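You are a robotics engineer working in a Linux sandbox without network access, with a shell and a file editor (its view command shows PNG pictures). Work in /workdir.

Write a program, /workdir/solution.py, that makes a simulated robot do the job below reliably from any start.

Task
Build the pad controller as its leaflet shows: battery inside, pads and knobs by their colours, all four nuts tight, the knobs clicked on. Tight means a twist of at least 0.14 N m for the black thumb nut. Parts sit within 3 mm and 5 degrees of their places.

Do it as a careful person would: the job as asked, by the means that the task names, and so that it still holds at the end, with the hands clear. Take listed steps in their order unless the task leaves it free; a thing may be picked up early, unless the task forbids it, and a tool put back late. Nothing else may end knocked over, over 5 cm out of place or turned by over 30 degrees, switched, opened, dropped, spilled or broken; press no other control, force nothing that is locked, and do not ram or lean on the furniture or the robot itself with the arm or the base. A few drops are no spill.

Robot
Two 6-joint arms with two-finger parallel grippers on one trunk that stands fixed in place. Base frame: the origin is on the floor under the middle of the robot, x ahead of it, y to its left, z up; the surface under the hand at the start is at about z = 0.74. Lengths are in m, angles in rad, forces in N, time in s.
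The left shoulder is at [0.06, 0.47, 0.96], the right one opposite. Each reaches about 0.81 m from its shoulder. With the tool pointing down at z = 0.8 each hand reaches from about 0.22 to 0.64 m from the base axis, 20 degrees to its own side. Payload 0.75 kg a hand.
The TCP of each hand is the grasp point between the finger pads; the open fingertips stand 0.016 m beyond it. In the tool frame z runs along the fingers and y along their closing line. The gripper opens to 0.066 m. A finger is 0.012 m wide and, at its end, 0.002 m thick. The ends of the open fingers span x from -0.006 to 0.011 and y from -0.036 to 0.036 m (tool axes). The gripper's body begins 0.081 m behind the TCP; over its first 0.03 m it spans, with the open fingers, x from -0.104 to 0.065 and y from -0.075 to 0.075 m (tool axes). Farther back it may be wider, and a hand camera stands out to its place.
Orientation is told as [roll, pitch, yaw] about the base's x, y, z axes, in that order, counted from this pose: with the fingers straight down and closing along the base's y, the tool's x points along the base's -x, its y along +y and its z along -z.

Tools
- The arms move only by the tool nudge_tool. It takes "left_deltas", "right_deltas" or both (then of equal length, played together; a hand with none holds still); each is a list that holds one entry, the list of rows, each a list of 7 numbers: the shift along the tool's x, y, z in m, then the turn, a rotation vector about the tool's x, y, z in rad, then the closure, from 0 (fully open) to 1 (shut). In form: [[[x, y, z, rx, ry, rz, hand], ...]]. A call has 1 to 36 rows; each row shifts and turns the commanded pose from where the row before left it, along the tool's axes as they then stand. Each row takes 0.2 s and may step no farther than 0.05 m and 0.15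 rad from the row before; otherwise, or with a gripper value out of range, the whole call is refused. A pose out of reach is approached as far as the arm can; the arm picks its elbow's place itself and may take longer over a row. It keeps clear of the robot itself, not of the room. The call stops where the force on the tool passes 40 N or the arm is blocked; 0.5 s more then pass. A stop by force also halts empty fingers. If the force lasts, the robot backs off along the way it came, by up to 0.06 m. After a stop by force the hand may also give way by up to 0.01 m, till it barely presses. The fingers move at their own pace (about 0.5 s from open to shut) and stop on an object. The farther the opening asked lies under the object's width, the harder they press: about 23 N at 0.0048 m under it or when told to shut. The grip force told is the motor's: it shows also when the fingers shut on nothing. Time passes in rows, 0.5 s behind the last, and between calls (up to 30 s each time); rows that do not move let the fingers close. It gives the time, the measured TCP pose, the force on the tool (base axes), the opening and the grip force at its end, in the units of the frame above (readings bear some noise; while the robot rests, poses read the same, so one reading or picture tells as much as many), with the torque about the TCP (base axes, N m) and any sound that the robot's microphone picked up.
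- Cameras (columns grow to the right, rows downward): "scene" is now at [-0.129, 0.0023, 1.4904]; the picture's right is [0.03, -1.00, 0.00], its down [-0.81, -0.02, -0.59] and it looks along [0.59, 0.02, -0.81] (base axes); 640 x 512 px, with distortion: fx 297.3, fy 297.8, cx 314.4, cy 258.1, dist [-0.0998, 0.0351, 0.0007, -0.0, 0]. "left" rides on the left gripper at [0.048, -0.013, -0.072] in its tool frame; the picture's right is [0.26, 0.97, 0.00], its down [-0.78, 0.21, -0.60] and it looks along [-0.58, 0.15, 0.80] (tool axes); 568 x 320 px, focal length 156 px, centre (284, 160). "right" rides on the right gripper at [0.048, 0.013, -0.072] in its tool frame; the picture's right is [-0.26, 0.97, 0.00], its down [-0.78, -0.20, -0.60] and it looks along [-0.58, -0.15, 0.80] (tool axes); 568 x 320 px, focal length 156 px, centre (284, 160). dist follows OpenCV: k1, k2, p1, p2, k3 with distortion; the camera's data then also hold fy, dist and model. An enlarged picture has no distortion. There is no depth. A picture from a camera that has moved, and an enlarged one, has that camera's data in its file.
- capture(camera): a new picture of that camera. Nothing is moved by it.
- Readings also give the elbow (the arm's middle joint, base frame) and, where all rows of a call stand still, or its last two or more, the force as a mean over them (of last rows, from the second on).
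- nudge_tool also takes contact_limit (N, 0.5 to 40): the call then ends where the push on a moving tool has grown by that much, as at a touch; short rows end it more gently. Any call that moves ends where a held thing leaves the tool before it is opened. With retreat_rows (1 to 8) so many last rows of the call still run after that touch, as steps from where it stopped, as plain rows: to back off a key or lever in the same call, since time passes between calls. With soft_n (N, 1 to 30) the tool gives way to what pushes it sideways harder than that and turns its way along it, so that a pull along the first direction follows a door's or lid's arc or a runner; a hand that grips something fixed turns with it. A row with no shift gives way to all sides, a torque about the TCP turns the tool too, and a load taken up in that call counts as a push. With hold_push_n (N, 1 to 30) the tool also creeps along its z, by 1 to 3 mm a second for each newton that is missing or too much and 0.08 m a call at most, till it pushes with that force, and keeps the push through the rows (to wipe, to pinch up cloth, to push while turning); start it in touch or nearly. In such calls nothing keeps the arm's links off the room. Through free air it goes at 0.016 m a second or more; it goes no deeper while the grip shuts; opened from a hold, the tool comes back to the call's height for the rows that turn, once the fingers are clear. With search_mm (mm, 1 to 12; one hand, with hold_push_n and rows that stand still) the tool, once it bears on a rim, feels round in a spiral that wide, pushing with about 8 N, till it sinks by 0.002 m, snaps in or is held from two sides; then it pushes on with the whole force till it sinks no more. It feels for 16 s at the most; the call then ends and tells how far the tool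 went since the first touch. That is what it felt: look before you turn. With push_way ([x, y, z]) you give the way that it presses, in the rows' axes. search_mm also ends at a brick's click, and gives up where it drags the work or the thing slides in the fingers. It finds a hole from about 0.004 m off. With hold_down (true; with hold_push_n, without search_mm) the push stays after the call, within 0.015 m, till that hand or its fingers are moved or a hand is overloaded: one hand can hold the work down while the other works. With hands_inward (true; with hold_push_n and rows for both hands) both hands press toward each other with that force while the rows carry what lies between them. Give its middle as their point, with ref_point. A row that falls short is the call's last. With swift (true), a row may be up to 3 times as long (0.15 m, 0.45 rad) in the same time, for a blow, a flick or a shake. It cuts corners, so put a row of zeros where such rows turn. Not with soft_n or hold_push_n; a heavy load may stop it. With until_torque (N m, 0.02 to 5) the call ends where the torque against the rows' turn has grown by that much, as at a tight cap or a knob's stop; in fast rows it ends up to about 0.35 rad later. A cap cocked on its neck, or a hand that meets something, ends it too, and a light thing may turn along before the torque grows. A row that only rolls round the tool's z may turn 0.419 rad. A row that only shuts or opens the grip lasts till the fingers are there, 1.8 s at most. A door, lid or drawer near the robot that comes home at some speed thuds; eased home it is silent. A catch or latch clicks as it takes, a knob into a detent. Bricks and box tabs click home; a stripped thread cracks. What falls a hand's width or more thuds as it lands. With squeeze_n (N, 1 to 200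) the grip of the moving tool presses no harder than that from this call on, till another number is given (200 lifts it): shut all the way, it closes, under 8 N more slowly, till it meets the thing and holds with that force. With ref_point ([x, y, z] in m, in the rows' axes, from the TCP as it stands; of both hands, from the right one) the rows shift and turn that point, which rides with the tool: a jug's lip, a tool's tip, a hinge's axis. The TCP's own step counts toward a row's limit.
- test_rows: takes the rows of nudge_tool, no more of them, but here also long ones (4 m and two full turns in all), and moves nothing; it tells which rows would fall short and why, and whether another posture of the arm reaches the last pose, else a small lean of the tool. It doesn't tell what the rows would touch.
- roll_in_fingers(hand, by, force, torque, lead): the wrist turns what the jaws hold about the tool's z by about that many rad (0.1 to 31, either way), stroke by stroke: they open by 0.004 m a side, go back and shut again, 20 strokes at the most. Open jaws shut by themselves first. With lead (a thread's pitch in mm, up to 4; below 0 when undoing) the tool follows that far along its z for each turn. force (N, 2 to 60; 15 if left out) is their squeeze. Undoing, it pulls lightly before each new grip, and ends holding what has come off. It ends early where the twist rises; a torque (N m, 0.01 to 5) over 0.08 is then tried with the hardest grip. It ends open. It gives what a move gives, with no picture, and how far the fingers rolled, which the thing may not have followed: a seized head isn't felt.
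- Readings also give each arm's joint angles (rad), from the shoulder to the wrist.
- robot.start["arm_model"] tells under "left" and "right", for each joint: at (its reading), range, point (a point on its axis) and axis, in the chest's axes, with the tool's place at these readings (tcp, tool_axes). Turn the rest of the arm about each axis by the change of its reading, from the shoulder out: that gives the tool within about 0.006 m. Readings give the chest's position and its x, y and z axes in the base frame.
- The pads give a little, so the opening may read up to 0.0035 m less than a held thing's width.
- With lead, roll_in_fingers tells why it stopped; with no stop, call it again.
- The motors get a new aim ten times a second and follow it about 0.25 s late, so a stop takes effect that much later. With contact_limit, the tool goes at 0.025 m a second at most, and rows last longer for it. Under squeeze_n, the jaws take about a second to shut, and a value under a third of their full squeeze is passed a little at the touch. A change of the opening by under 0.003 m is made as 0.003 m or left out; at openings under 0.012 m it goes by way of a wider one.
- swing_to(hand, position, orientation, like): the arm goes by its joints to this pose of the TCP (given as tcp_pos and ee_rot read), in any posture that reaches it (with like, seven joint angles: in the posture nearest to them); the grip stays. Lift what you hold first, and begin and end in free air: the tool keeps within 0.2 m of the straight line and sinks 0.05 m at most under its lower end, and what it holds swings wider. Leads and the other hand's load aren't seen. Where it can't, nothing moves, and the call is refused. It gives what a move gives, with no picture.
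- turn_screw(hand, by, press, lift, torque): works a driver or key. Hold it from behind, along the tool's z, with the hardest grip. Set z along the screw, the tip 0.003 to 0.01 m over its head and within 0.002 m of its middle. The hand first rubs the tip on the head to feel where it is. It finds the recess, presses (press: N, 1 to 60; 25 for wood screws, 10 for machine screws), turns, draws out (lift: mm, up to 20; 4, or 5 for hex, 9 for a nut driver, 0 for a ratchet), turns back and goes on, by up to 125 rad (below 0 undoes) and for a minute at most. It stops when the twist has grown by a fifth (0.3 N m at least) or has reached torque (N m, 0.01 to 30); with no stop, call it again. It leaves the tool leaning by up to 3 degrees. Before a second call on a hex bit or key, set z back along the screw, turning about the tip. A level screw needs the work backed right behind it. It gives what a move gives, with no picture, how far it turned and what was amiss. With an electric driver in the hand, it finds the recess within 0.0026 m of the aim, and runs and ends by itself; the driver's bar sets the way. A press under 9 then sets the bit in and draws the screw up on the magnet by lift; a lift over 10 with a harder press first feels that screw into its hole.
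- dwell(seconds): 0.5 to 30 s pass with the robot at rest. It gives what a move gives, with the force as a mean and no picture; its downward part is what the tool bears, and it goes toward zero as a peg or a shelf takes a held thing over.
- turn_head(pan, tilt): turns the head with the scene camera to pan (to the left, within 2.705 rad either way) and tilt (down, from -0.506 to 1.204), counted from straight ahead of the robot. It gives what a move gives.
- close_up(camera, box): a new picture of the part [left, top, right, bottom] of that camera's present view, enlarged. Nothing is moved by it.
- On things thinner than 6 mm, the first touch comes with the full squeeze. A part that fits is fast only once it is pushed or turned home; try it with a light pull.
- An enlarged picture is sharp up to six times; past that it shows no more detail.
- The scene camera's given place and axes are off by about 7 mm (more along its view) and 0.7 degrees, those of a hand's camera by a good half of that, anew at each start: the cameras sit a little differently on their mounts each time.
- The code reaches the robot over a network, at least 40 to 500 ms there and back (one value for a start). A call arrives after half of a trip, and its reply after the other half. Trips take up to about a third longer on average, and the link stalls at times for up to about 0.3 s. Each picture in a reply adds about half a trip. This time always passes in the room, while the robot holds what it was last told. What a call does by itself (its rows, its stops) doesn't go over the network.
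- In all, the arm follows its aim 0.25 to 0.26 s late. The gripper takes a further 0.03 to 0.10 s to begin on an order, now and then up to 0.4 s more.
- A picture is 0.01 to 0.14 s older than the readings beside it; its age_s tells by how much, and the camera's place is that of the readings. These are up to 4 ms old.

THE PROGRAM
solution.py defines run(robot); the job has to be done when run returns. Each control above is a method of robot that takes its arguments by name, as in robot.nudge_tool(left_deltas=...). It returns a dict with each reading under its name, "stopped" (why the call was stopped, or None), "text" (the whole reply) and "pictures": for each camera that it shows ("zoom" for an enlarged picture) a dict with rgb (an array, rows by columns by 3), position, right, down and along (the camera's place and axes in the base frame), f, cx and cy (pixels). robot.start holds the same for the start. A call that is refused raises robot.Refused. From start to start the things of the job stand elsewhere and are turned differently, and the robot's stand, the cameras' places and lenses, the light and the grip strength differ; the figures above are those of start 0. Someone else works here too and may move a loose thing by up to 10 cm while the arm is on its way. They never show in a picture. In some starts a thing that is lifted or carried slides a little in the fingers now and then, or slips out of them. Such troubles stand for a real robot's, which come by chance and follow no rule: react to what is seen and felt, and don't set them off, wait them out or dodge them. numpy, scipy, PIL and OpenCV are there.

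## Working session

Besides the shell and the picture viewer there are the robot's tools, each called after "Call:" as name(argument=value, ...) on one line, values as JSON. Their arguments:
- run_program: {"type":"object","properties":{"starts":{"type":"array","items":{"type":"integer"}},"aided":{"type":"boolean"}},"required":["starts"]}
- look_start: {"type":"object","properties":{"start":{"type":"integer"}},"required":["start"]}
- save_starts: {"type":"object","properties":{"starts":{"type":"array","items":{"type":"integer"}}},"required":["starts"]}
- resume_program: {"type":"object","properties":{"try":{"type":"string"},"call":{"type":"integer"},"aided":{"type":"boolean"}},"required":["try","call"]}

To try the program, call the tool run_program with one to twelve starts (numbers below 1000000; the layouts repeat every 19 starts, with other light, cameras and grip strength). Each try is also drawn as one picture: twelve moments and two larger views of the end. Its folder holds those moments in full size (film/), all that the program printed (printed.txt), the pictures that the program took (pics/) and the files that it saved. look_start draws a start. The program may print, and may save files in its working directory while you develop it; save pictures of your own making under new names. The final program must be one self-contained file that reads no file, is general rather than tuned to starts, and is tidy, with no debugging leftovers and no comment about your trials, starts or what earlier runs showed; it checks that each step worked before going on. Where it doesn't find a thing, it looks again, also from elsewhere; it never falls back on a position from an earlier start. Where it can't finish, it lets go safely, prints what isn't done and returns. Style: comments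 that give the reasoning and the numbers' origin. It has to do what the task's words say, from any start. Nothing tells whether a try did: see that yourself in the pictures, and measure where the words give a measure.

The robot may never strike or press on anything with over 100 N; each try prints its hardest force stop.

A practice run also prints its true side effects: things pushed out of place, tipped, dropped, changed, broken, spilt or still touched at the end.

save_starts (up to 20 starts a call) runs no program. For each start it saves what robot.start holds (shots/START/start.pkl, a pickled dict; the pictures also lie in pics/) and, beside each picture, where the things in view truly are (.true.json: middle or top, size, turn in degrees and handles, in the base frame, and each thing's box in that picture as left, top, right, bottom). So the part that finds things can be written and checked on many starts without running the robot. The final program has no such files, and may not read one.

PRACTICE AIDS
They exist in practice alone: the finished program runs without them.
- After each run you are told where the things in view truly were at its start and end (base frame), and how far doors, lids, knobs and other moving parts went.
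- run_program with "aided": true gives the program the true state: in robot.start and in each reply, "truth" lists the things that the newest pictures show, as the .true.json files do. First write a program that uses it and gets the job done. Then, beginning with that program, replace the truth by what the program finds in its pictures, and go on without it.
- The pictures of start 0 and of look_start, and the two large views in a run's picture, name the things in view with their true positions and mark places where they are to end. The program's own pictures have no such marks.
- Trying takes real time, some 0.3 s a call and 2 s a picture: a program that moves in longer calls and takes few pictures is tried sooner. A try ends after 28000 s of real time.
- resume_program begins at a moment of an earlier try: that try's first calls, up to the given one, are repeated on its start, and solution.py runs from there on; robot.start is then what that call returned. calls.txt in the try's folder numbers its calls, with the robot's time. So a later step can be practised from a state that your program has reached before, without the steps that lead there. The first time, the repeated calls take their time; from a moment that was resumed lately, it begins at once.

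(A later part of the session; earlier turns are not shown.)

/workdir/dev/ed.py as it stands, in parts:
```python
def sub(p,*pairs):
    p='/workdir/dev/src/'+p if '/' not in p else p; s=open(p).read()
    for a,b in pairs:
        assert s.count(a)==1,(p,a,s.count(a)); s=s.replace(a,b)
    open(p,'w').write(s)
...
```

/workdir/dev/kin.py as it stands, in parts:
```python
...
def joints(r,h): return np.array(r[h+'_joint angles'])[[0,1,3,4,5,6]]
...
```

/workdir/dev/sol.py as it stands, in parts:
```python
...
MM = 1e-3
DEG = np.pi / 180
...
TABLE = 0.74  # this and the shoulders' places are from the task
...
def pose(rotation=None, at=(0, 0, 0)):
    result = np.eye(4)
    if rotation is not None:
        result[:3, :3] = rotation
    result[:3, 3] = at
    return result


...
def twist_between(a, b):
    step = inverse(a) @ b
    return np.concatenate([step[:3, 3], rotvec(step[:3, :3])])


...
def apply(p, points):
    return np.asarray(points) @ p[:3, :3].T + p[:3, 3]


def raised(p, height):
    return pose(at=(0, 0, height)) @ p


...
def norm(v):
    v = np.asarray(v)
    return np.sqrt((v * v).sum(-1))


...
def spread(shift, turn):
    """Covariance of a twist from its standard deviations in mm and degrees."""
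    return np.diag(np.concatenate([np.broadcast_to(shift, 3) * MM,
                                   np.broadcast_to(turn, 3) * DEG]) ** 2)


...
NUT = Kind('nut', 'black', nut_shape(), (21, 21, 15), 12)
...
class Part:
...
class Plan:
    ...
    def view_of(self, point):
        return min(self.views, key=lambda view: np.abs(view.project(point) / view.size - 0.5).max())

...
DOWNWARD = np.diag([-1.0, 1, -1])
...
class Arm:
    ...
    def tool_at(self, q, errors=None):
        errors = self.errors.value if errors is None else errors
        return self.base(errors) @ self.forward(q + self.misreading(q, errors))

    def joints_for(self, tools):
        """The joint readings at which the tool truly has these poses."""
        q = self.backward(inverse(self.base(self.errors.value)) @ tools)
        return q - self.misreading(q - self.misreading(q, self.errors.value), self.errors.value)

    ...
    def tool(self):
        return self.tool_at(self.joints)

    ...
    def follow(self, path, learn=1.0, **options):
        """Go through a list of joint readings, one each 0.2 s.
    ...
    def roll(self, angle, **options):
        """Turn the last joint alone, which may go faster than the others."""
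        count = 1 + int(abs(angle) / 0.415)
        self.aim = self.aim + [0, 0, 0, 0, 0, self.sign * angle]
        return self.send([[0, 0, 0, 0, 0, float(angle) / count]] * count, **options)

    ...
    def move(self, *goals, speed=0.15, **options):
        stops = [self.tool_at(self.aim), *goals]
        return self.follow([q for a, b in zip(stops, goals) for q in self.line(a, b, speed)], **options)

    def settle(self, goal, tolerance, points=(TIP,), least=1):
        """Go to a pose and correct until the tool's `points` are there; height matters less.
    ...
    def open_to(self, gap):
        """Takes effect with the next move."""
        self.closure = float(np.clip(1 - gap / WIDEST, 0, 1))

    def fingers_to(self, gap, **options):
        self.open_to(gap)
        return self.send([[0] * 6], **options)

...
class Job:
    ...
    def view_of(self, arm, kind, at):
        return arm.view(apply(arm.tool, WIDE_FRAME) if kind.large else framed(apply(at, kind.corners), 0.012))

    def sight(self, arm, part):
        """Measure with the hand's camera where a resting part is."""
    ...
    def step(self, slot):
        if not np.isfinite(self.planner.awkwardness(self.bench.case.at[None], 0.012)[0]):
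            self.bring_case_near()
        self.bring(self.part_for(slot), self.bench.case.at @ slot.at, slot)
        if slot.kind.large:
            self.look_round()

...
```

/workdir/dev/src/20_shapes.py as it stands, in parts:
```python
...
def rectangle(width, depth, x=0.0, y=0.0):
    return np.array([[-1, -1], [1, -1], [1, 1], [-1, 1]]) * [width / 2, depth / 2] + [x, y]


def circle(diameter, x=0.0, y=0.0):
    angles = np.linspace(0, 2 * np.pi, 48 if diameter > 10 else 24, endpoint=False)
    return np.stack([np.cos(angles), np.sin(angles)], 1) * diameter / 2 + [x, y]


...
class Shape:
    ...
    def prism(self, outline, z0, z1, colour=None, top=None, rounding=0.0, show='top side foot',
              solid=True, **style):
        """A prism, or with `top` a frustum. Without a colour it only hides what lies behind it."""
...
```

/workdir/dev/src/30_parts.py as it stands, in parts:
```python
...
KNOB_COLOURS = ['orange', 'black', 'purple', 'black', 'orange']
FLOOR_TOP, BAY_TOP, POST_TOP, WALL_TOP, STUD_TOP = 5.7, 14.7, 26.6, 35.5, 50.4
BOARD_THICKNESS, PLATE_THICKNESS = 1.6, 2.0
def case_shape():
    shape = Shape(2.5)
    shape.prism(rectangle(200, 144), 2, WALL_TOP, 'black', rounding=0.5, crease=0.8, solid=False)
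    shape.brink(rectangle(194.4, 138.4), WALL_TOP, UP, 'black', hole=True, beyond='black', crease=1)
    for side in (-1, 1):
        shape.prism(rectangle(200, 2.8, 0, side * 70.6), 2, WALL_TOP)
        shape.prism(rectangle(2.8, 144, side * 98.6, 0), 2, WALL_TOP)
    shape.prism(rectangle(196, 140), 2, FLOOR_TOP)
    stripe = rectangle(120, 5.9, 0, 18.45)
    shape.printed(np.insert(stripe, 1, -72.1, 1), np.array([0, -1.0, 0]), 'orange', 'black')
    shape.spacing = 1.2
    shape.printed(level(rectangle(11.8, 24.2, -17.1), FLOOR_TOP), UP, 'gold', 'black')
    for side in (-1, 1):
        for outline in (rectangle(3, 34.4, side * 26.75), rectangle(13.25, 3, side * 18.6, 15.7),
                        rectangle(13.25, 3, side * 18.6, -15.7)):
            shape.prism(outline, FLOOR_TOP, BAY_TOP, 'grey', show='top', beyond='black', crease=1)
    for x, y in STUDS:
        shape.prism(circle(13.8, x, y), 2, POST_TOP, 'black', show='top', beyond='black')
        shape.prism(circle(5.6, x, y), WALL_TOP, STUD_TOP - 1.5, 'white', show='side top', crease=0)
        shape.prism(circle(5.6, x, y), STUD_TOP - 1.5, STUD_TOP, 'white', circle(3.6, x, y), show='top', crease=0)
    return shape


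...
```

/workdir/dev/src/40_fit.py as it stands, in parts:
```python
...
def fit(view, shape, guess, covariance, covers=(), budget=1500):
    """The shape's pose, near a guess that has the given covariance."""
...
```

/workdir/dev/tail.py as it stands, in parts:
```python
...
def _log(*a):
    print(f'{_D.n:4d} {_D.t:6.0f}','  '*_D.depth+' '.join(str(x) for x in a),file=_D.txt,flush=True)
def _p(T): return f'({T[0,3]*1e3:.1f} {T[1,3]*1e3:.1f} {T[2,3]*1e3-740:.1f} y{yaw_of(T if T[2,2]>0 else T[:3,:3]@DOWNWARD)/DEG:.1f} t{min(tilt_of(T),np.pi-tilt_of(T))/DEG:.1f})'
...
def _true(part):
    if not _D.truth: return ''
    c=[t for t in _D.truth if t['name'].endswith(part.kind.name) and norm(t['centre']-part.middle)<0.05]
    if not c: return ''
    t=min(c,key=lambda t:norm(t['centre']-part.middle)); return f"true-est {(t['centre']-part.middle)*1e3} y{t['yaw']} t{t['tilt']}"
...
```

```bash
cd /workdir; cat dev/build.py dev/traced.py dev/tail.py dev/rec.py dev/show.py dev/ed.py; cat dev/exp/*.py; ls runs; ls runs/015_start0 | head -40
```

```text
"""build.py: dev/sol.py only.  build.py dev [stop=N] [resume=statefile] [exp=file]: traced solution.py.  build.py final"""
import glob,sys,os
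src=''.join(open(f).read() for f in sorted(glob.glob('/workdir/dev/src/*.py')))
open('/workdir/dev/sol.py','w').write(src)
o=dict(a.split('=') for a in sys.argv[2:])
tail=f"\nSTOP_AT={o.get('stop',99)}\nRESUME={o.get('resume') and os.path.abspath(o['resume'])!r}\n"+open('/workdir/dev/traced.py').read()+open('/workdir/dev/tail.py').read()+(open(o['exp']).read() if 'exp' in o else '')
head="import os\nos.environ['OPENBLAS_NUM_THREADS']='1'\n"
open('/workdir/dev/soldev.py','w').write(head+src+tail)
if len(sys.argv)>1: open('/workdir/solution.py','w').write(src if sys.argv[1]=='final' else head+src+tail)
compile(src+tail,'s','exec')
TRACE_IN=['seat','tighten','start_nut','push_knob']; TRACE_OUT=['vantage']


# ======================= development only: tracing and resuming =======================
import pickle, time, os, sys, traceback, io
cv2.setNumThreads(1)
np.set_printoptions(precision=1, suppress=True, linewidth=220)
class _Dev: n=0; pic=0; depth=0; truth=None; t=0
_D=_Dev()
def _log(*a):
    print(f'{_D.n:4d} {_D.t:6.0f}','  '*_D.depth+' '.join(str(x) for x in a),file=_D.txt,flush=True)
def _p(T): return f'({T[0,3]*1e3:.1f} {T[1,3]*1e3:.1f} {T[2,3]*1e3-740:.1f} y{yaw_of(T if T[2,2]>0 else T[:3,:3]@DOWNWARD)/DEG:.1f} t{min(tilt_of(T),np.pi-tilt_of(T))/DEG:.1f})'
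def _s(x):
    if isinstance(x,np.ndarray): return _p(x) if x.shape==(4,4) else f'arr{x.shape}'
    if isinstance(x,Part): return f'{x.kind}{_p(x.at)}'
    if isinstance(x,Arm): return x.side
    if isinstance(x,Slot): return f'slot {x.kind} {x.at[:2,3]*1e3}'
    if isinstance(x,Fit): return f'fit{_p(x.at)} s{x.support:.2f}'
    if isinstance(x,Move): return f'move {x.arm.side} c{x.cost:.1f} lean{x.grip.lean/DEG:.0f} at{apply(x.grip.tool,TIP)*1e3} gy{yaw_of(x.grip.tool[:3,:3]@DOWNWARD)/DEG:.0f} ->{_p(x.goal)}'
    if isinstance(x,(float,np.floating)): return f'{x*1e3:.2f}'
    if isinstance(x,tuple): return ' '.join(map(_s,x))
    if isinstance(x,(Kind,bool,np.bool_,str,int)) or x is None: return str(x)
    return '.'
class _Rec:
    def __init__(s,robot): s._r=robot; s.start=robot.start; s.Refused=robot.Refused; s._f=open('log.pkl','wb')
    def __getattr__(s,name):
        f=getattr(s._r,name)
        def g(**kw):
            t=time.time(); _D.n+=1
            r=f(**kw); _D.t=r.get('time',_D.t)
            q={k:v for k,v in r.items() if k!='pictures'}
            q['pictures']={c:{k:v for k,v in p.items() if k!='rgb'} for c,p in r.get('pictures',{}).items()}
            if q['pictures']: _D.pic+=1; _D.truth=r.get('truth'); _D.cam=kw.get('camera')
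            pickle.dump((_D.n,name,kw,q,time.time()-t),s._f); s._f.flush()
            odd={k:v for k,v in q.items() if k not in _D.keys and k!='truth' and 'allow a turn' not in k and 'mean' not in k}
            if r.get('stopped') or (odd and not q['pictures']): _log('!!',name,r.get('stopped'),odd)
            return r
        return g
def _trace(cls,name,extra=None,enter=False):
    if not hasattr(cls,name): return
    f=getattr(cls,name)
    def g(self,*a,**k):
        args=' '.join(_s(x) for x in a)
        if enter: _log('>',name,args); _D.depth+=1
        n=_D.n; c=time.process_time()
        try: r=f(self,*a,**k)
        except Trouble as t:
            if not hasattr(t,'told'): t.told=1; _log('TROUBLE',name,t)
            raise
        finally: _D.depth-=enter
        c=time.process_time()-c
        if not enter or extra: _log(name,'' if enter else args,'=',_s(r),extra(self,*a) if extra else '',f'[{_D.n-n} calls]' if _D.n-n>1 else '',f'[{c:.1f} cpu]' if c>1 else '')
        return r
    setattr(cls,name,g)
def _true(part):
    if not _D.truth: return ''
    c=[t for t in _D.truth if t['name'].endswith(part.kind.name) and norm(t['centre']-part.middle)<0.05]
    if not c: return ''
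    t=min(c,key=lambda t:norm(t['centre']-part.middle)); return f"true-est {(t['centre']-part.middle)*1e3} y{t['yaw']} t{t['tilt']}"
def _held(s,a,*r):
    h=s.held; return f'held tip-in-part {apply(inverse(h),TIP)*1e3} up-in-tool {np.arcsin(h[:2,2])/DEG} gap {a.gap*1e3:.1f} {_true(s.load)}' if s.load else ''
_fit=fit
def fit(view,shape,guess,covariance,covers=(),*a,**k):
    r=_fit(view,shape,guess,covariance,covers,*a,**k)
    fr=sys._getframe(1); who=fr.f_code.co_qualname
    if 'try_small' not in who:
        o=Outline(view,shape,r.at,covers,700)
        pickle.dump((view.pic,who,r.support,o.pixels.astype('f4'),view.at,guess,covariance,r.at),_D.fits); _D.fits.flush()
        _log(f'  fit#{view.pic} {who.split(".")[-1]} s{r.support:.2f} L{r.length*1e3:.0f} d{twist_between(guess,r.at)/np.r_[[MM]*3,[DEG]*3]}')
    return r
_vi=View.__init__
def _vinit(s,*a): _vi(s,*a); s.pic=_D.pic
View.__init__=_vinit
for _n in 'calibrate pick set_down mount bring_case_near step recover look_round'.split()+TRACE_IN: _trace(Job,_n,enter=True)
for _n in TRACE_OUT: _trace(Job,_n)
_trace(Job,'sight',lambda s,a,p,*r:_p(p.at)+' '+_true(p)); _trace(Job,'sight_load',_held)
_lo=Job.lower; Job.lower=lambda s,*a:_lo(*a) if _lo.__code__.co_varnames[0]!='self' else _lo(s,*a)
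_trace(Job,'lower',lambda s,a,*r:f'F{a.force} tool{_p(a.tool)}'); _trace(Job,'is_seated',lambda s,a,p,*r:_p(p.at)+' '+_true(p))
_trace(Arm,'settle'); _trace(Arm,'fingers_to',lambda s,*a:f'gap {s.gap*1e3:.1f} tool{_p(s.tool)}')
_trace(Arm,'learn_fingers'); _trace(Arm,'learn_joints')
for _n in ('next_move','working_place','by_way_of'): _trace(Planner,_n)
_trace(Bench,'survey',lambda s,*a:'; '.join(_s(p) for p in s.parts),enter=True)
_KINDS={str(k):k for k in [CASE,BOARD,PLATE,BATTERY,NUT,*PADS.values(),*KNOBS.values()]}
class _P(pickle.Pickler):
    def persistent_id(s,o):
        if isinstance(o,_Rec): return 'robot'
        if isinstance(o,Kind): return 'k:'+str(o)
        if isinstance(o,Shape): return 's:'+next((n for n,k in _KINDS.items() if k.shape is o),'case')
        if isinstance(o,type) and globals().get(o.__name__) is o: return 'c:'+o.__name__
class _U(pickle.Unpickler):
    def persistent_load(s,i): return _D.robot if i=='robot' else _KINDS[i[2:]] if i[0]=='k' else _KINDS[i[2:]].shape if i[0]=='s' else globals()[i[2:]]
def _restore(path):
    job=Job.__new__(Job); job.__dict__.update(_U(open(path,'rb')).load())
    old=job.bench.slots; job.bench.slots=leaflet()
    for a,b in zip(old,job.bench.slots):
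        b.__dict__.update({k:v for k,v in a.__dict__.items() if k in('filled','done')})
        if b.filled is not None: b.filled=b.at
    job.bench.fill(job.bench.slots[0],job.bench.slots[0].filled); return job
class _Stop(Exception): pass
_step=Job.step
def _saving_step(self,slot,*a):
    k=self.bench.slots.index(slot)
    with open(f'state_{_D.n:04d}_slot{k}.pkl','wb') as f: _P(f).dump(self.__dict__)
    if k>=STOP_AT: raise _Stop()
    return _step(self,slot,*a)
Job.step=_saving_step
_run=run
def run(robot):
    _D.txt=open('trace.txt','w'); _D.fits=open('fits.pkl','wb'); _D.keys=set(robot.start); _D.robot=robot=_Rec(robot); t=time.time()
    try:
        if RESUME:
            _D.n=int(os.path.basename(RESUME).split('_')[1]); job=_restore(RESUME)
            (globals().get('experiment') or Job.build)(job)
        else: _run(robot)
    except _Stop: pass
    except Exception: _log(traceback.format_exc()); print(traceback.format_exc()[-700:])
    print(f'calls {_D.n} pics {_D.pic} real {time.time()-t:.0f} cpu {time.process_time():.0f}')
import pickle, time
class Rec:
    """Dev proxy: logs all calls and replies (without pixels)."""
    def __init__(s, robot):
        s._r=robot; s.start=robot.start; s.Refused=robot.Refused; s.n=0
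        s._f=open('log.pkl','wb'); s._dump('start',{},robot.start,0)
    def _dump(s,name,kw,r,dt):
        q={k:v for k,v in r.items() if k!='pictures'}
        q['pictures']={c:{k:v for k,v in p.items() if k!='rgb'} for c,p in r.get('pictures',{}).items()}
        pickle.dump((s.n,name,kw,q,dt),s._f); s._f.flush()
    def __getattr__(s,name):
        f=getattr(s._r,name)
        def g(**kw):
            t=time.time(); s.n+=1; r=f(**kw); s._dump(name,kw,r,time.time()-t); return r
        return g
def load(d):
    out=[]
    with open(d+'/log.pkl','rb') as f:
        while True:
            try: out.append(pickle.load(f))
            except Exception: break
    return out
"""show.py rundir cols width pic# ... : pictures with the fitted edges (green good, red poor) -> /tmp/a.png ; 'N-' = without overlay"""
import sys,pickle; sys.path.insert(0,'/workdir/dev')
from tools import *
def files(d): return sorted([f for f in glob.glob(d+'/pics/*.png') if not os.path.basename(f).startswith('000')],key=lambda f:int(os.path.basename(f).split('_')[0]))
def fits(d):
    out=[]
    with open(d+'/fits.pkl','rb') as f:
        while True:
            try: out.append(pickle.load(f))
            except Exception: return out
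def shown(d,a):
    fs=files(d); k=int(a.rstrip('-')); n=sum(1 for x in load(d) if x[3]['pictures'])
    im=cv2.imread(fs[k-1+len(fs)-n]); im=cv2.resize(np.uint8((im/255)**.7*255),None,fx=2,fy=2,interpolation=cv2.INTER_CUBIC)
    F={ (f[1],round(float(len(f[3]))/150)):f for f in fits(d) if f[0]==k}.values()
    if not a.endswith('-'):
        for f in F:
            for p in f[3]: cv2.circle(im,tuple(int(x) for x in np.round(((p+.5)*2-.5)*16)),20,(255,0,255) if f[2]>.6 else (0,0,255),-1,cv2.LINE_AA,4)
    cv2.putText(im,f'{d.split("start")[-1]} #{k} '+' '.join(f'{f[2]:.2f}' for f in F),(8,36),0,1.2,(255,255,0),2); return im
if __name__=='__main__':
    d=sys.argv[1]; ims=[]
    for a in sys.argv[4:]:
        if '/' in a: d=a
        else: ims.append(shown(d,a))
    sheet(ims,int(sys.argv[2]),w=int(sys.argv[3]))
def sub(p,*pairs):
    p='/workdir/dev/src/'+p if '/' not in p else p; s=open(p).read()
    for a,b in pairs:
        assert s.count(a)==1,(p,a,s.count(a)); s=s.replace(a,b)
    open(p,'w').write(s)
def cut(p,a,b,new):
    p='/workdir/dev/src/'+p if '/' not in p else p; s=open(p).read(); i=s.index(a); j=s.index(b,i) if b else len(s); open(p,'w').write(s[:i]+new+s[j:])

def _run(robot):
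    arm=Arm(robot,'left'); out=[]
    def go(q,tag,extra=0):
        global C
        T=arm.forward(q); rows=[[*twist_between(C,T).tolist(),0]]+[[0]*7]*extra; C=T
        r=arm.read(robot.nudge_tool(left_deltas=[rows])); out.append((tag,q.copy(),arm.joints.copy(),np.delete(r['left_joint angles'],2)))
    global C
    rng=np.random.default_rng(0)
    for reach in (0.56,0.45):
        goal=pose(DOWNWARD,arm.shoulder+[reach*.6,-reach*.8,-0.12]); q=arm.joints_for(goal)
        arm.move(goal); C=arm.command_for(q); q=arm.backward(C)
        for j,step,n in ((2,.003,12),(4,.002,8),(0,.0015,8)):
            for s in (1,-1):
                for k in range(n): q[j]+=s*step; go(q,f'{reach} j{j}')
        for k in range(4): go(q,f'{reach} zero')
        q0=q.copy()
        for extra in (0,3):
            for k in range(30): go(q0+rng.normal(size=6)*[5,18,12,5,7,5]*1e-3,f'{reach} rnd{extra}',extra)
        go(q0,'back'); arm.aim=arm.joints
    pickle.dump(out,open('out.pkl','wb'))

def experiment(job):
    job.bench.fill(job.bench.slots[8], job.bench.slots[8].at)
    job.build()
002_start1
003_start0
004_start0
005_start0
006_start19
006_start20
006_start21
006_start22
006_start23
006_start24
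006_start26
006_start30
006_start32
006_start34
007_start0
008_start0
008_start19
009_start0
010_start0
011_start0
012_start0
013_start0
014_start0
015_start0
calls.txt
film
film.png
fits.pkl
log.pkl
pics
printed.txt
solution.py
state_0151_slot0.pkl
state_0182_slot1.pkl
state_0223_slot2.pkl
state_0252_slot3.pkl
state_0276_slot4.pkl
state_0302_slot5.pkl
state_0332_slot6.pkl
state_0360_slot7.pkl
state_0390_slot8.pkl
state_0420_slot9.pkl
state_0447_slot10.pkl
state_0501_slot11.pkl
trace.txt
```

```bash
cd /workdir; tail -75 runs/015_start0/trace.txt | cut -c1-260; cat runs/015_start0/printed.txt | cut -c1-400; tail -3 runs/015_start0/calls.txt
```

```text
 422    513       fit#59 sight s0.98 L127 d[-0.1  1.  -0.1 -0.2 -0.   0.3]
 422    513     sight left green pad(320.3 297.2 0.0 y-3.4 t0.0) = None (320.2 298.3 -0.0 y-3.1 t0.0) true-est [-2.2  9.7 -0.5] y-93.0 t0  
 423    514     settle (326.2 297.9 36.9 y-3.1 t10.0) 1.80 = 0.54   
 424    515     settle (326.2 297.9 24.9 y-3.1 t10.0) 1.20 = 1.02   
 426    516     fingers_to 0 = . gap 24.3 tool(326.1 297.7 20.8 y-2.7 t10.0)  
 428    517       fit#60 sight_load s0.92 L92 d[ 0.3 -0.4 -0.1  0.2  0.1  0.5]
 428    517     sight_load left = None held tip-in-part [-1.1  0.2  5.9] up-in-tool [10.  -0.1] gap 24.3 true-est [-3.3 10.4  0. ] y-93.0 t0  
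 428    517   > mount left slot green pad [ 54. -42.] (54.0 -42.0 -711.8 y0.0 t0.0)
 431    526       fit#61 sight s0.79 L1010 d[-0.4 -0.7  0.4 -0.  -0.2  0. ]
 431    526     sight left case(370.8 -16.1 0.5 y-179.8 t0.1) = None (371.2 -15.4 0.4 y-179.7 t0.1) true-est [-2.3  9.4 -0.6] y-180.0 t0  
 432    526       fit#62 sight_load s0.87 L91 d[-0.   0.   0.2 -0.  -0.2  0.2]
 432    526       fit#62 sight_load s0.89 L91 d[-0.  -0.   0.4  0.1 -0.6  0.3]
 432    526       fit#62 sight_load s0.87 L91 d[-0.  -0.   0.4 -0.1 -0.7  0.2]
 432    526     sight_load left = None held tip-in-part [-1.1  0.2  5.8] up-in-tool [10.  -0.1] gap 24.3 true-est [-2.5  9.3  0.2] y91.0 t1  
 436    530     settle (311.5 26.1 58.6 y-179.6 t9.9) 0.90 arr(4, 3) = 0.41  [4 calls] 
 436    530     > seat left (311.5 26.1 49.6 y-179.6 t9.9) 3.00
 441    534       lower left (311.5 26.1 49.6 y-179.6 t9.9) = 0.34 F[-1.8  3.   7.6] tool(311.3 26.7 49.9 y-179.5 t9.7) [5 calls] 
 443    536     fingers_to 30.70 = . gap 30.4 tool(311.2 25.1 52.7 y-179.4 t9.6)  
 445    538     fingers_to 66.00 = . gap 65.9 tool(311.3 23.7 95.9 y-179.5 t9.6)  
 446    538       fit#63 sight s0.77 L1295 d[ 0.2  0.2  0.6 -0.  -0.1 -0. ]
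 446    538     sight left case(371.2 -15.4 0.4 y-179.7 t0.1) = None (371.0 -15.6 0.6 y-179.7 t0.1) true-est [-2.   9.6 -0.8] y-180.0 t0  
 447    538       fit#64 is_seated s0.78 L115 d[ 0.3  0.1  0.2 -0.1 -0.1 -0.1]
 447    538       fit#64 is_seated s0.85 L126 d[ 0.3 -0.2 -3.4 -1.7 -1.2 -0.3]
 447    538     is_seated left green pad(316.8 27.1 29.0 y-179.5 t0.4) (316.8 26.1 28.9 y-179.7 t0.1) = True (316.5 26.0 28.9 y-179.8 t0.1) true-est [-2.5 10.   0.6] y90.0 t0  
 447    538 > step slot plate [0. 0.]
 447    538   next_move plate(575.0 -282.1 17.8 y-91.5 t0.0) (371.0 -15.6 36.1 y-179.7 t0.1) True = move right c0.8 lean0 at[ 0.  2. -2.] gy90 ->(371.0 -15.6 36.1 y-179.7 t0.1) True   
 447    538   > pick plate(575.0 -282.1 17.8 y-91.5 t0.0) move right c0.8 lean0 at[ 0.  2. -2.] gy90 ->(371.0 -15.6 36.1 y-179.7 t0.1)
 450    550       fit#65 sight s0.94 L1998 d[-0.2 -0.3  0.   0.1  0.  -0.1]
 450    550     sight right plate(575.0 -282.1 17.8 y-91.5 t0.0) = None (574.6 -282.0 17.9 y-91.6 t0.0) true-est [-0.6 11.   0.1] y-91.0 t0  
 451    552     settle (580.6 -282.1 47.9 y-1.6 t0.0) 1.80 = 0.92   
 452    552     settle (580.6 -282.1 35.9 y-1.6 t0.0) 1.20 = 1.05   
 454    554     fingers_to 0 = . gap 6.1 tool(581.3 -282.3 31.8 y-1.7 t0.1)  
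 456    555       fit#66 sight_load s0.94 L1352 d[-0.1  0.  -0.2  0.2 -0.  -0.1]
 456    555     sight_load right = None held tip-in-part [ 0.1  2.7 -1.9] up-in-tool [ 0.1 -0.1] gap 6.1 true-est [-1.4 10.8  0.2] y-91.0 t0  
 456    555   > mount right slot plate [0. 0.] (0.0 0.0 -704.5 y0.0 t0.0)
 456    555     vantage right (371.0 -22.3 77.1 y-89.7 t0.2) = (261.0 -22.3 77.1 y-89.7 t0.2)   
 458    561       fit#67 sight s0.82 L235 d[-0.6 -1.   2.2  0.1  0.3 -0.1]
 458    561     sight right case(371.0 -15.6 0.6 y-179.7 t0.1) = None (371.6 -14.5 2.2 y-179.8 t0.2) true-est [-2.5  8.5 -2.4] y-180.0 t0  
 460    564       fit#68 sight_load s0.95 L1352 d[ 0.   0.  -0.  -0.3  0.2  0. ]
 460    564     sight_load right = None held tip-in-part [ 0.   2.7 -1.9] up-in-tool [-0.2 -0.3] gap 6.1 true-est [-2.4  8.8 -1.1] y-179.0 t1  
 464    567     settle (371.4 -21.1 69.7 y-89.8 t0.2) 0.90 arr(4, 3) = 0.57  [4 calls] 
 464    567     > seat right (371.4 -21.1 62.7 y-89.8 t0.2) 2.50
 467    570       lower right (371.4 -21.1 62.7 y-89.8 t0.2) = 2.48 F[-1.7 -1.8  4. ] tool(372.1 -20.5 65.2 y-89.8 t0.2) [3 calls] 
 469    572     fingers_to 13.00 = . gap 13.1 tool(373.8 -19.6 68.0 y-89.8 t0.4)  
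 471    574     fingers_to 66.00 = . gap 65.9 tool(375.8 -18.1 114.0 y-90.0 t1.0)  
 472    574       fit#69 is_seated s0.97 L2018 d[-2.3 -1.3 13.7 -0.1 -0.2 -0.2]
 472    574     is_seated right plate(372.1 -13.9 51.0 y-179.8 t0.3) (371.4 -14.5 37.7 y-179.8 t0.2) = False (373.7 -13.2 51.4 y-180.0 t0.1) true-est [-2.7  9.2 -0.4] y-180.0 t0  
 472    574   next_move plate(373.7 -13.2 51.4 y-180.0 t0.1) (371.0 -15.6 36.1 y-179.7 t0.1) True = move right c0.6 lean0 at[ 0.  2. -2.] gy90 ->(371.0 -15.6 36.1 y-179.7 t0.1) True   
 472    574   > pick plate(373.7 -13.2 51.4 y-180.0 t0.1) move right c0.6 lean0 at[ 0.  2. -2.] gy90 ->(371.0 -15.6 36.1 y-179.7 t0.1)
 474    576       fit#70 sight s0.97 L2025 d[ 0.1  0.1 -0.  -0.  -0.   0. ]
 474    576     sight right plate(373.7 -13.2 51.4 y-180.0 t0.1) = None (373.5 -13.3 51.4 y-180.0 t0.1) true-est [-2.6  9.3 -0.4] y-180.0 t0  
 475    577     settle (373.6 -19.3 81.4 y-90.0 t0.1) 1.80 = 1.31   
 476    578     settle (373.6 -19.3 69.4 y-90.0 t0.1) 1.20 = 0.47   
 478    580     fingers_to 0 = . gap 6.1 tool(373.0 -19.7 64.7 y-89.8 t0.2)  
 480    581       fit#71 sight_load s0.95 L1335 d[-0.1 -0.2 -0.1  0.  -0.  -0. ]
 480    581     sight_load right = None held tip-in-part [ 0.   2.6 -2.6] up-in-tool [-0.1 -0.1] gap 6.1 true-est [-2.1  9.3  0.2] y-180.0 t0  
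 480    581   > mount right slot plate [0. 0.] (0.4 1.1 -706.0 y0.1 t0.3)
 480    581     vantage right (371.1 -22.2 76.4 y-89.5 t0.2) = (261.1 -22.2 76.4 y-89.5 t0.2)   
 482    584       fit#72 sight s0.77 L283 d[-0.   0.   1.8  0.1  0.2  0. ]
 482    584     sight right case(371.6 -14.5 2.2 y-179.8 t0.2) = None (371.5 -14.5 1.8 y-179.8 t0.2) true-est [-2.5  8.5 -2. ] y-180.0 t0  
 484    586       fit#73 sight_load s0.92 L1300 d[ 0.1 -0.   0.   0.3 -1.6  0. ]
 484    586     sight_load right = None held tip-in-part [-0.1  2.6 -2.6] up-in-tool [0.2 1.5] gap 6.1 true-est [-2.4  8.6 -0.9] y-179.0 t3  
 487    589     settle (370.8 -22.2 67.0 y-89.5 t1.4) 0.90 arr(4, 3) = 0.81  [3 calls] 
 487    589     > seat right (370.8 -22.2 60.0 y-89.5 t1.4) 2.50
 491    592       lower right (370.8 -22.2 60.0 y-89.5 t1.4) = 0.90 F[-1.8 -1.4  4.5] tool(371.0 -22.2 60.9 y-89.8 t1.4) [4 calls] 
 493    594     fingers_to 13.00 = . gap 13.1 tool(372.1 -20.8 61.5 y-89.9 t1.8)  
 495    597     fingers_to 66.00 = . gap 65.9 tool(373.3 -20.2 104.8 y-90.0 t2.1)  
 496    597       fit#74 is_seated s0.83 L2015 d[ 0.  -0.8  1.7 -0.2 -0.  -0.3]
 496    597       fit#74 is_seated s0.83 L2015 d[ 0.  -0.8 -2.3 -0.2 -0.  -0.3]
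 496    597     is_seated right plate(371.3 -15.5 47.6 y-180.0 t0.3) (371.0 -15.6 35.7 y-179.7 t0.1) = True (371.0 -14.8 37.4 y180.0 t0.2) true-est [-2.   8.8 -0.4] y-180.0 t0  
 496    597   > look_round 
 497    604     > survey 
 501    604         fit#78 locate s0.95 L2027 d[-0.1  0.9 -1.2  0.1  0.1  0. ]
 501    604         fit#78 locate s0.95 L2027 d[-0.   0.  -0.1 -0.   0.  -0. ]
 501    604     survey  = None case(371.6 -14.5 2.3 y180.0 t0.3); nut(457.6 -313.5 0.0 y0.0 t0.1); nut(360.7 -197.9 0.0 y-0.0 t0.0); nut(383.1 -120.4 -0.0 y-0.0 t0.0); orange knob(420.4 -178.7 -0.0 y0.0 t0.0); nut(320.3 160.7 -0.0 y-0.0 t0.0); black knob(312.5
calls 501 pics 78 real 392 cpu 14
499 603.7 s close_up
500 603.8 s close_up
501 604.1 s close_up
```

View /workdir/runs/015_start0/film.png

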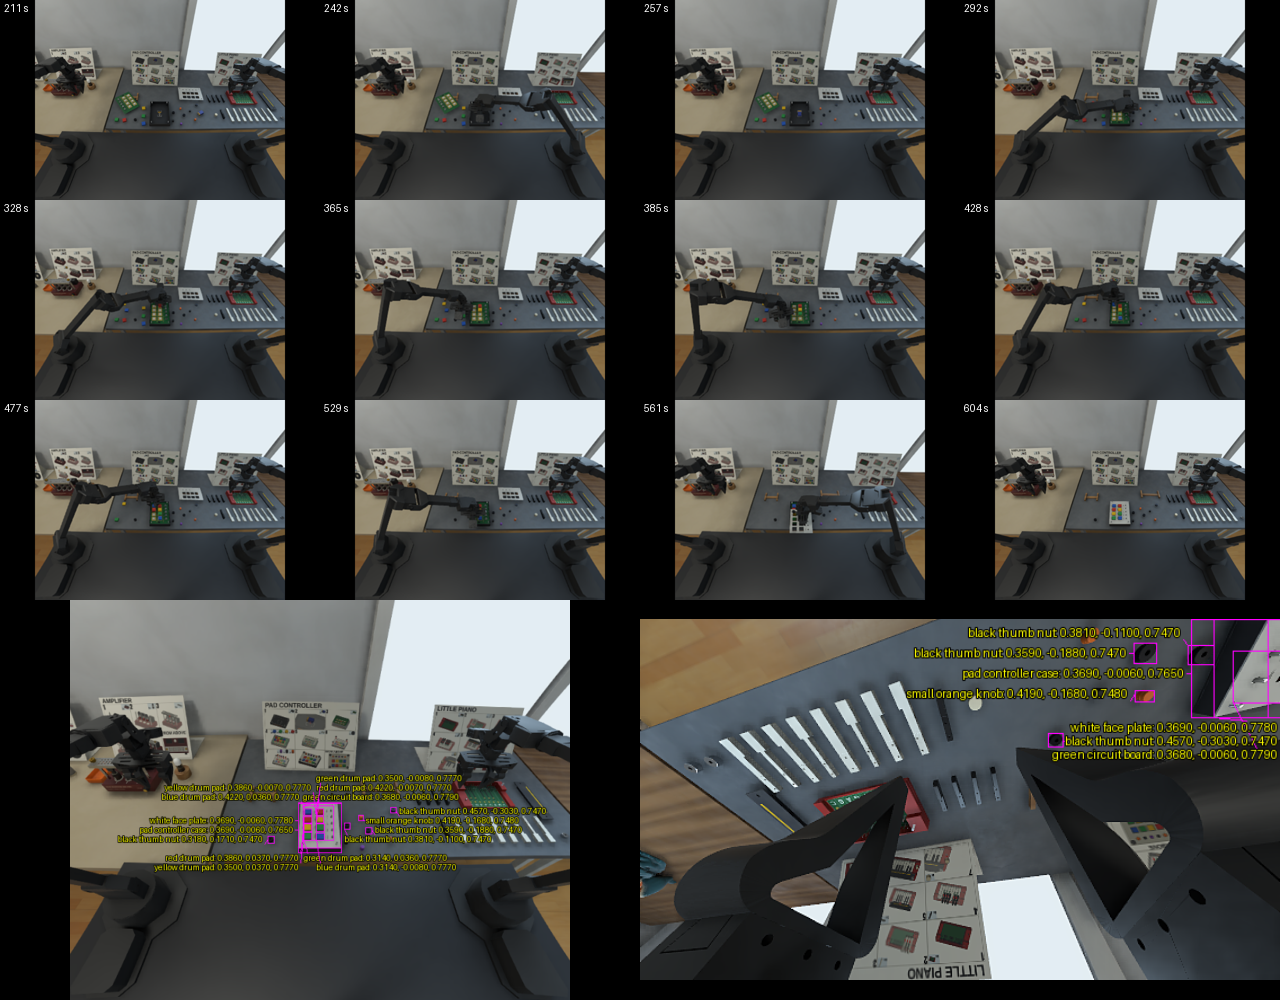

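```bash
cd /workdir
python - <<'E'
import sys; sys.path.insert(0,'dev')
from ed import *
sub('30_parts.py',("FLOOR_TOP, BAY_TOP, POST_TOP, WALL_TOP, STUD_TOP = 5.7, 14.7, 26.6, 35.5, 50.4","FEET, FLOOR_TOP, BAY_TOP, POST_TOP, WALL_TOP, STUD_TOP = 3.4, 7.1, 16.1, 28.0, 36.9, 51.2"),
("shape.prism(rectangle(200, 144), 2, WALL_TOP,","shape.prism(rectangle(200, 144), FEET, WALL_TOP,"),
("side * 70.6), 2, WALL_TOP)","side * 70.6), FEET, WALL_TOP)"),("side * 98.6, 0), 2, WALL_TOP)","side * 98.6, 0), FEET, WALL_TOP)"),
("rectangle(196, 140), 2,","rectangle(196, 140), FEET,"),("rectangle(120, 5.9, 0, 18.45)","rectangle(120, 5.9, 0, 19.85)"),("circle(13.8, x, y), 2,","circle(13.8, x, y), FEET,"))
E
cat dev/t_detect.py; cat dev/refit.py; cat dev/tools.py
```

```text
import sys; sys.path.insert(0,'dev')
import time
from tools import *
KINDS=[BATTERY,NUT,*PADS.values(),*KNOBS.values()]
ims=[]
for s in (19,20,21,22,23,24,26,30,32,34):
    P=pics(f'runs/006_start{s}'); T=P[0][3]['truth']; C=campose(P[1][4])
    t=time.time(); plan=Plan([view(p[4],C) for p in P[1:4]]); t1=time.time()
    L=[]; txt=''
    for kind,z,k,cov0 in ((CASE,.74,5,spread([4,4,6],[.7,.7,2])),(BOARD,.75,6,spread([4,4,8],[6,6,3])),(PLATE,.758,7,spread([3,3,6],[.7,.7,2]))):
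        v=view(P[k][4],C)
        for g in plan.large_guesses(kind,z):
            ray=np.r_[unit(apply(inverse(g),C[:3,3])),0,0,0]
            cov=cov0.copy(); cov[2,2]=1e-6; cov+=np.outer(ray,ray)*.02**2
            f=fit(v,kind.shape,g,cov,budget=4000); f=fit(v,kind.shape,plan.gold_end_first(f.at) if kind is CASE else f.at,spread(2,.7))
            tr=[x for x in T if x['name'].endswith(kind.name)][0]
            txt+=f' {kind} {f.support:.2f}/{wrap(yaw_of(f.at)-tr["yaw"]*DEG)/DEG:.0f}'
            if f.support>.7: L.append(Part(kind,f.at)); break
    t2=time.time(); S=plan.small_parts(KINDS,L); t3=time.time()
    print(s,txt,np.array([t1-t,t2-t1,t3-t2])); print('    ',len(S),' '.join(f'{p.kind.colour[:3]}{p.kind.name[0]}{p.support*100:.0f}' for p in sorted(S,key=lambda p:(p.kind.name,p.kind.colour))))
    im=np.uint8(np.clip(np.exp((plan.tones+[4.5,0,0])@np.linalg.inv(TONE_AXES).T)-10,0,255))[...,::-1].copy()
    b=plan.bare(L+S); im[b]=im[b]*.6+[0,90,0]
    for p in L+S:
        i,j=cells(plan.lifted(p.middle,TABLE)); cv2.circle(im,(int(j),int(i)),3 if p.kind.name=='knob' else 12,(0,0,255),1)
    ims.append(im[::-1,::-1])
sheet(ims[:9],3,w=620)
"""refit.py what rundirs... : refit part sizes on hand views ('sight' fits of parts resting on the bench)"""
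import sys,pickle,re; sys.path.insert(0,'/workdir/dev')
from tools import *
from show import files,fits
def views(d,name,who='sight'):
    L=[x for x in load(d) if x[3]['pictures']]; fs=files(d); F=fits(d); T=open(d+'/trace.txt').read().split('\n'); A=load(d)
    for i,l in enumerate(T):
        m=re.search(r'fit#(\d+) '+who+' ',l)
        if m and re.search(r'sight (left|right) [a-z ]*'+name+r'\(',T[i+1]):
            k=int(m.group(1)); f=[f for f in F if f[0]==k][-1]; x=L[k-1]; p=dict(list(x[3]['pictures'].values())[0]); p['file']=fs[k-1+len(fs)-len(L)]
            side=x[2]['camera']; gap=[y[3][side+'_finger_gap'] for y in A if y[0]<=x[0] and side+'_finger_gap' in y[3]][-1]
            yield view(p,f[4]),f[7],f[2],side,gap
def battery(D):
    shape = Shape(1.2).prism(rectangle(D['l'], D['w'], 24-D['l']/2), 0, D['h'], 'navy', rounding=D['r'], crease=0.1)
    shape.edges[shape.edges[:, 0] < -13 * MM, 12:15] = tone(COLOURS['gold'])
    shape.edge(np.array([D['g'], -11.5, 16]), np.array([D['g'], 11.5, 16]), UP, np.array([1, 0, 0]), 'gold', PRINTED, 'navy')
    return shape
def nut(D):
    shape = Shape(1).prism(circle(D['d']), D['z0'], D['h'], 'black', rounding=0.5, crease=0.8)
    shape.prism(circle(D['d0']), 0, D['z0'], 'black', show='side foot')
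    shape.printed(level(circle(D['bore']), D['h']), UP, 'black', 'grey')
    return shape
def knob(c):
    def f(D):
        crease = 0.8 if c == 'black' else 0.2
        shape = Shape(1).prism(circle(D['d0']), 0, D['z0'], c, rounding=0.6, crease=0.1)
        return shape.prism(circle(D['d']), 8.5, D['h'], c, rounding=1, show='top side', crease=crease)
    return f
def pad(c): return lambda D: Shape(1).prism(rectangle(D['w'], D['w']), 0, D['h'], c, rounding=D['r'], crease=0.2)
if __name__=='__main__':
    what=sys.argv[1]
    B,D,names={'battery':({'battery':battery},dict(l=45.5,w=26,h=17,r=1.5,g=-13),'l w g'),'nut':({'nut':nut},dict(d=21,z0=4,h=15,d0=12.6,bore=6.5),'d z0 h bore'),
      'knob':({c+' knob':knob(c) for c in KNOBS},dict(d0=15,z0=9.5,d=14.3,h=17),'d0 z0 d h'),'pad':({c+' pad':pad(c) for c in PADS},dict(w=26,h=14.7,r=1.2),'w h r')}[what]
    G=[]
    for d in sys.argv[2:]:
        for n,b in B.items():
            for v,at,s,side,gap in views(d,n):
                if abs(at[2,3]-TABLE)<0.006 and s>.6:
                    e=v.at[:3,3]; m=at[:3,3]+[0,0,.012]; m=e+(m-e)*(TABLE+.012-e[2])/(m[2]-e[2])
                    g=upright(m[0],m[1],TABLE,yaw_of(at)); G.append(dict(at=g,guess=g,cov=spread([3,3,.5],[.2,.2,3]),views=[(v,b,[])]))
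    print(len(G)); bundle(G,names.split(),D,widths=(3,2,1.5,1,1,.8)); print(np.array([g['at'][2,3]*1e3-740 for g in G]))
    sheet([draw(g['views'][0][0],[(g['views'][0][1](D),g['at'],[])]) for g in G[:6]],2,w=900)
import sys,glob,json,os
os.environ['OPENBLAS_NUM_THREADS']='1'
sys.path.insert(0,'/workdir/dev')
from sol import *
from rec import load
np.set_printoptions(precision=2,suppress=True,linewidth=200)
def campose(p): 
    U,_,V=np.linalg.svd(np.array([p['right'],p['down'],p['along']]).T); return pose(U@V,p['position'])
def pics(d):
    """list of (call no, name, kw, reply, picture dict with file)"""
    L=load(d); fs=sorted([f for f in glob.glob(d+'/pics/*.png') if not os.path.basename(f).startswith('000')],key=lambda f:int(os.path.basename(f).split('_')[0]))
    out=[]; last=L[0][3]
    for n,name,kw,r,dt in L[1:]:
        if 'left_joint angles' in r: last=r
        if name in('capture','close_up'):
            p=dict(list(r['pictures'].values())[0]); p['file']=fs[len(out)]; out.append((n,name,kw,{**last,**r},p))
    return out
def view(p,at=None): return View({**p,'rgb':cv2.imread(p['file'])[...,::-1]},np.eye(4) if at is None else at)
def draw(v,items,S=2,im=None,col=(0,0,255)):
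    if im is None: im=cv2.resize(np.uint8((v.rgb[...,::-1]/255)**.7*255),None,fx=S,fy=S,interpolation=cv2.INTER_CUBIC)
    for sh,at,cov in items:
        o=Outline(v,sh,at,cov,2000)
        for p in o.pixels: cv2.circle(im,tuple(int(x) for x in np.round(((p+.5)*S-.5)*16)),12,col,-1,cv2.LINE_AA,4)
    return im
def sheet(ims,cols,f='/tmp/a.png',w=None):
    if w: ims=[cv2.resize(i,(w,int(i.shape[0]*w/i.shape[1])),interpolation=cv2.INTER_AREA) for i in ims]
    h=max(i.shape[0] for i in ims); w=max(i.shape[1] for i in ims)
    W=np.zeros((h*((len(ims)+cols-1)//cols),w*cols,3),'u1')
    for k,i in enumerate(ims): W[h*(k//cols):h*(k//cols)+i.shape[0],w*(k%cols):w*(k%cols)+i.shape[1]]=i
    cv2.imwrite(f,W)
def tool(r,h):
    a=r[h+'_ee_rot']; return pose(rot_z(a[2])@rot_y(a[1])@rot_x(a[0])@np.diag([-1.,1,-1]),r[h+'_tcp_pos'])
U6=np.r_[[MM]*3,[DEG]*3]
def bundle(groups,names,D,widths=(4,3,2,1.5,1,1,.8),pri=2.0):
    """groups: list of dict(at, guess, cov, views=[(view, builder(D), covers)]); refines D[names] and at."""
    for w in widths:
        H=np.eye(len(names))/pri**2; g=np.zeros(len(names)); back=[]; cache={}
        for G in groups:
            A=[];B=[];r=[];W=[]
            for v,b,cov in G['views']:
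                if b not in cache: cache[b]=[b(D)]+[b({**D,n:D[n]+1e-3}) for n in names]
                S=cache[b]; o=Outline(v,S[0],G['at'],cov,1500)
                if o.count<8: continue
                J=[]
                for s in S[1:]:
                    o2=Outline(v,s,G['at'],cov,1500)
                    j=dot(o2.pixels-o.pixels,o.normals)/1e-3 if o2.count==o.count else np.zeros(o.count)
                    J.append(np.where(abs(j)<100,j,0))
                i,off,rat=o.candidates(v,int(2*w+2))
                vo=rat**2*np.exp(-.5*(off/w)**2); sh=vo/(np.bincount(i,vo,o.count)[i]+.15)*o.weights[i]
                A.append(np.einsum('ni,nij->nj',o.normals,o.flow)[i]);B.append(np.array(J).T[i]);r.append(off);W.append(sh/w**2)
            if not A: back.append(None); continue
            A,B,r,W=map(np.concatenate,(A,B,r,W)); P=np.linalg.inv(G['cov'])
            Haa=A.T@(A*W[:,None])+P; Hab=A.T@(B*W[:,None]); ga=A.T@(W*r)+P@twist_between(G['at'],G['guess'])
            H+=B.T@(B*W[:,None])-Hab.T@np.linalg.solve(Haa,Hab); g+=B.T@(W*r)-Hab.T@np.linalg.solve(Haa,ga); back.append((Haa,Hab,ga))
        d=np.linalg.solve(H,g)
        for n,x in zip(names,d): D[n]+=x
        for G,b in zip(groups,back):
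            if b: G['at']=moved(G['at'],np.linalg.solve(b[0],b[2]-b[1]@d))
    print({n:(round(float(D[n]),2),round(float(s),2)) for n,s in zip(names,np.sqrt(np.diag(np.linalg.inv(H))))})
```

```bash
cd /workdir; cat > dev/exp/nut.py <<'E'

def _axis(job,arm,slot,z,roll):
    at=apply(job.bench.case.at@slot.at,[0,0,z+16*MM])
    q=arm.joints_for(pose(DOWNWARD,at)); q[5]=-arm.sign*roll
    return arm.tool_at(q)
def _look(job,arm,slot,h):
    case=job.bench.case; job.sight(arm,case)
    home=raised(case.at@slot.at,h)
    f=fit(job.view_of(arm,NUT,home),NUT.shape,home,spread([.3,.3,2],[1,1,0]),[arm.cover],4000)
    d=twist_between(case.at@slot.at,f.at); _log('NUT',d/np.r_[[MM]*3,[DEG]*3],_true(Part(NUT,f.at)))
    return d[2]
def _ft(arm,tag): _log(tag,f'q5 {arm.joints[5]:.3f} lag {(arm.aim[5]-arm.joints[5])*arm.sign*1e3:.1f} F{arm.force} Tz {arm.torque[2]:.3f} gap {arm.gap*1e3:.1f} tool{_p(arm.tool)}')
def experiment(job):
    Job.start_nut=lambda s,a:None
    job.bench.case.at[2,3]=TABLE+.0005
    for k in (11,12):
        slot=job.bench.slots[k]
        job.step(slot)
        arm=min(job.arms,key=lambda a:norm(a.tool[:3,3]-job.bench.case.at[:3,3]))
        h=slot.let_go
        arm.open_to(0.03)
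        arm.move(_axis(job,arm,slot,0.03,2.8))
        for n in range(10):
            h=_look(job,arm,slot,h)
            z=max(h+3*MM,4.5*MM)
            if n==0: arm.settle(_axis(job,arm,slot,h+0.017,2.8),1.5*MM)
            arm.settle(_axis(job,arm,slot,z,2.8),0.8*MM,least=1); _ft(arm,'open')
            arm.fingers_to(0,squeeze_n=12); _ft(arm,'shut')
            arm.move(raised(arm.tool_at(arm.aim),-1*MM),learn=0); _ft(arm,'pressed')
            if h>1.6*MM:
                arm.roll(2.8); _ft(arm,'half'); arm.roll(2.8); _ft(arm,'whole')
            else:
                arm.roll(0.2); t0=arm.torque[2]
                for j in range(27):
                    arm.roll(0.2); _ft(arm,'step')
                    if abs(arm.torque[2]-t0)>0.22: break
                else: j=99
            arm.follow([arm.joints],learn=0)
            arm.fingers_to(0.03)
            if h<=1.6*MM and j<99: break
            arm.roll(-(arm.aim[5]*arm.sign+2.8)); _ft(arm,'back')
        _look(job,arm,slot,h)
        arm.move(raised(arm.tool,0.04),squeeze_n=200)
        _look(job,arm,slot,h)
E
python dev/build.py dev resume=runs/015_start0/state_0501_slot11.pkl exp=dev/exp/nut.py
```

```text
(no output)
```

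Call:
resume_program(try="015_start0", call=501, aided=true)

```text
start 0: the program ran to its end; ended at 743 s after 119 calls; force stops 0; side effects: pb panel is still touched; picture: runs/016_start0/film.png
truly, at the start (base frame, m): pad controller case middle [0.54, -0.005, 0.765], turned -90.0 degrees; block battery middle [0.42, 0.005, 0.748], turned 113.0 degrees; green circuit board middle [0.477, 0.258, 0.768], turned 37.0 degrees; yellow drum pad middle [0.422, 0.118, 0.747], turned 8.0 degrees; green drum pad middle [0.318, 0.308, 0.747], turned -93.0 degrees; blue drum pad middle [0.287, 0.108, 0.747], turned -78.0 degrees; red drum pad middle [0.314, 0.25, 0.747], turned 108.0 degrees; green drum pad middle [0.35, 0.114, 0.747], turned 85.0 degrees; white face plate middle [0.574, -0.271, 0.759], turned -91.0 degrees; black thumb nut middle [0.393, -0.054, 0.747], turned 16.0 degrees; black thumb nut middle [0.381, -0.11, 0.747], turned 36.0 degrees; black thumb nut middle [0.359, -0.188, 0.747], turned -59.0 degrees; black thumb nut middle [0.457, -0.303, 0.747], turned 77.0 degrees; small orange knob middle [0.321, 0.018, 0.748], turned 103.0 degrees; small black knob middle [0.397, -0.24, 0.748], turned -150.0 degrees; small purple knob middle [0.286, -0.158, 0.748], turned 51.0 degrees
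truly, at the end (base frame, m): pad controller case middle [0.384, -0.019, 0.765], turned 174.0 degrees; green circuit board middle [0.384, -0.019, 0.779], turned 174.0 degrees; red drum pad middle [0.437, -0.026, 0.777], turned 174.0 degrees; yellow drum pad middle [0.401, -0.023, 0.777], turned -6.0 degrees; green drum pad middle [0.334, 0.028, 0.777], turned 85.0 degrees; blue drum pad middle [0.442, 0.017, 0.777], turned -96.0 degrees; blue drum pad middle [0.329, -0.016, 0.777], turned -96.0 degrees; red drum pad middle [0.405, 0.021, 0.777], turned -96.0 degrees; yellow drum pad middle [0.37, 0.025, 0.777], turned -95.0 degrees; green drum pad middle [0.365, -0.019, 0.777], turned 85.0 degrees; white face plate middle [0.385, -0.018, 0.778], turned 174.0 degrees; black thumb nut middle [0.318, 0.171, 0.747], turned 106.0 degrees; black thumb nut middle [0.475, 0.031, 0.788], turned 174.0 degrees; black thumb nut middle [0.359, -0.188, 0.747], turned -59.0 degrees; black thumb nut middle [0.457, -0.303, 0.747], turned 77.0 degrees; small orange knob middle [0.419, -0.168, 0.748], turned 73.0 degrees
Traceback (most recent call last):
  File "solution.py", line 1852, in run
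    (globals().get('experiment') or Job.build)(job)
    ~~~~~~~~~~~~~~~~~~~~~~~~~~~~~~~~~~~~~~~~~~^^^^^
  File "solution.py", line 1880, in experiment
    h=_look(job,arm,slot,h)
  File "solution.py", line 1863, in _look
    case=job.bench.case; job.sight(arm,case)
                         ~~~~~~~~~^^^^^^^^^^
  File "solution.py", line 1785, in g
    try: r=f(self,*a,**k)
           ~^^^^^^^^^^^^^
  File "solution.py", line 1499, in sight
    raise Trouble(f'the {part.kind} is not where it was')
<run_path>.Trouble: the case is not where it was

calls 620 pics 21 real 265 cpu 2
```

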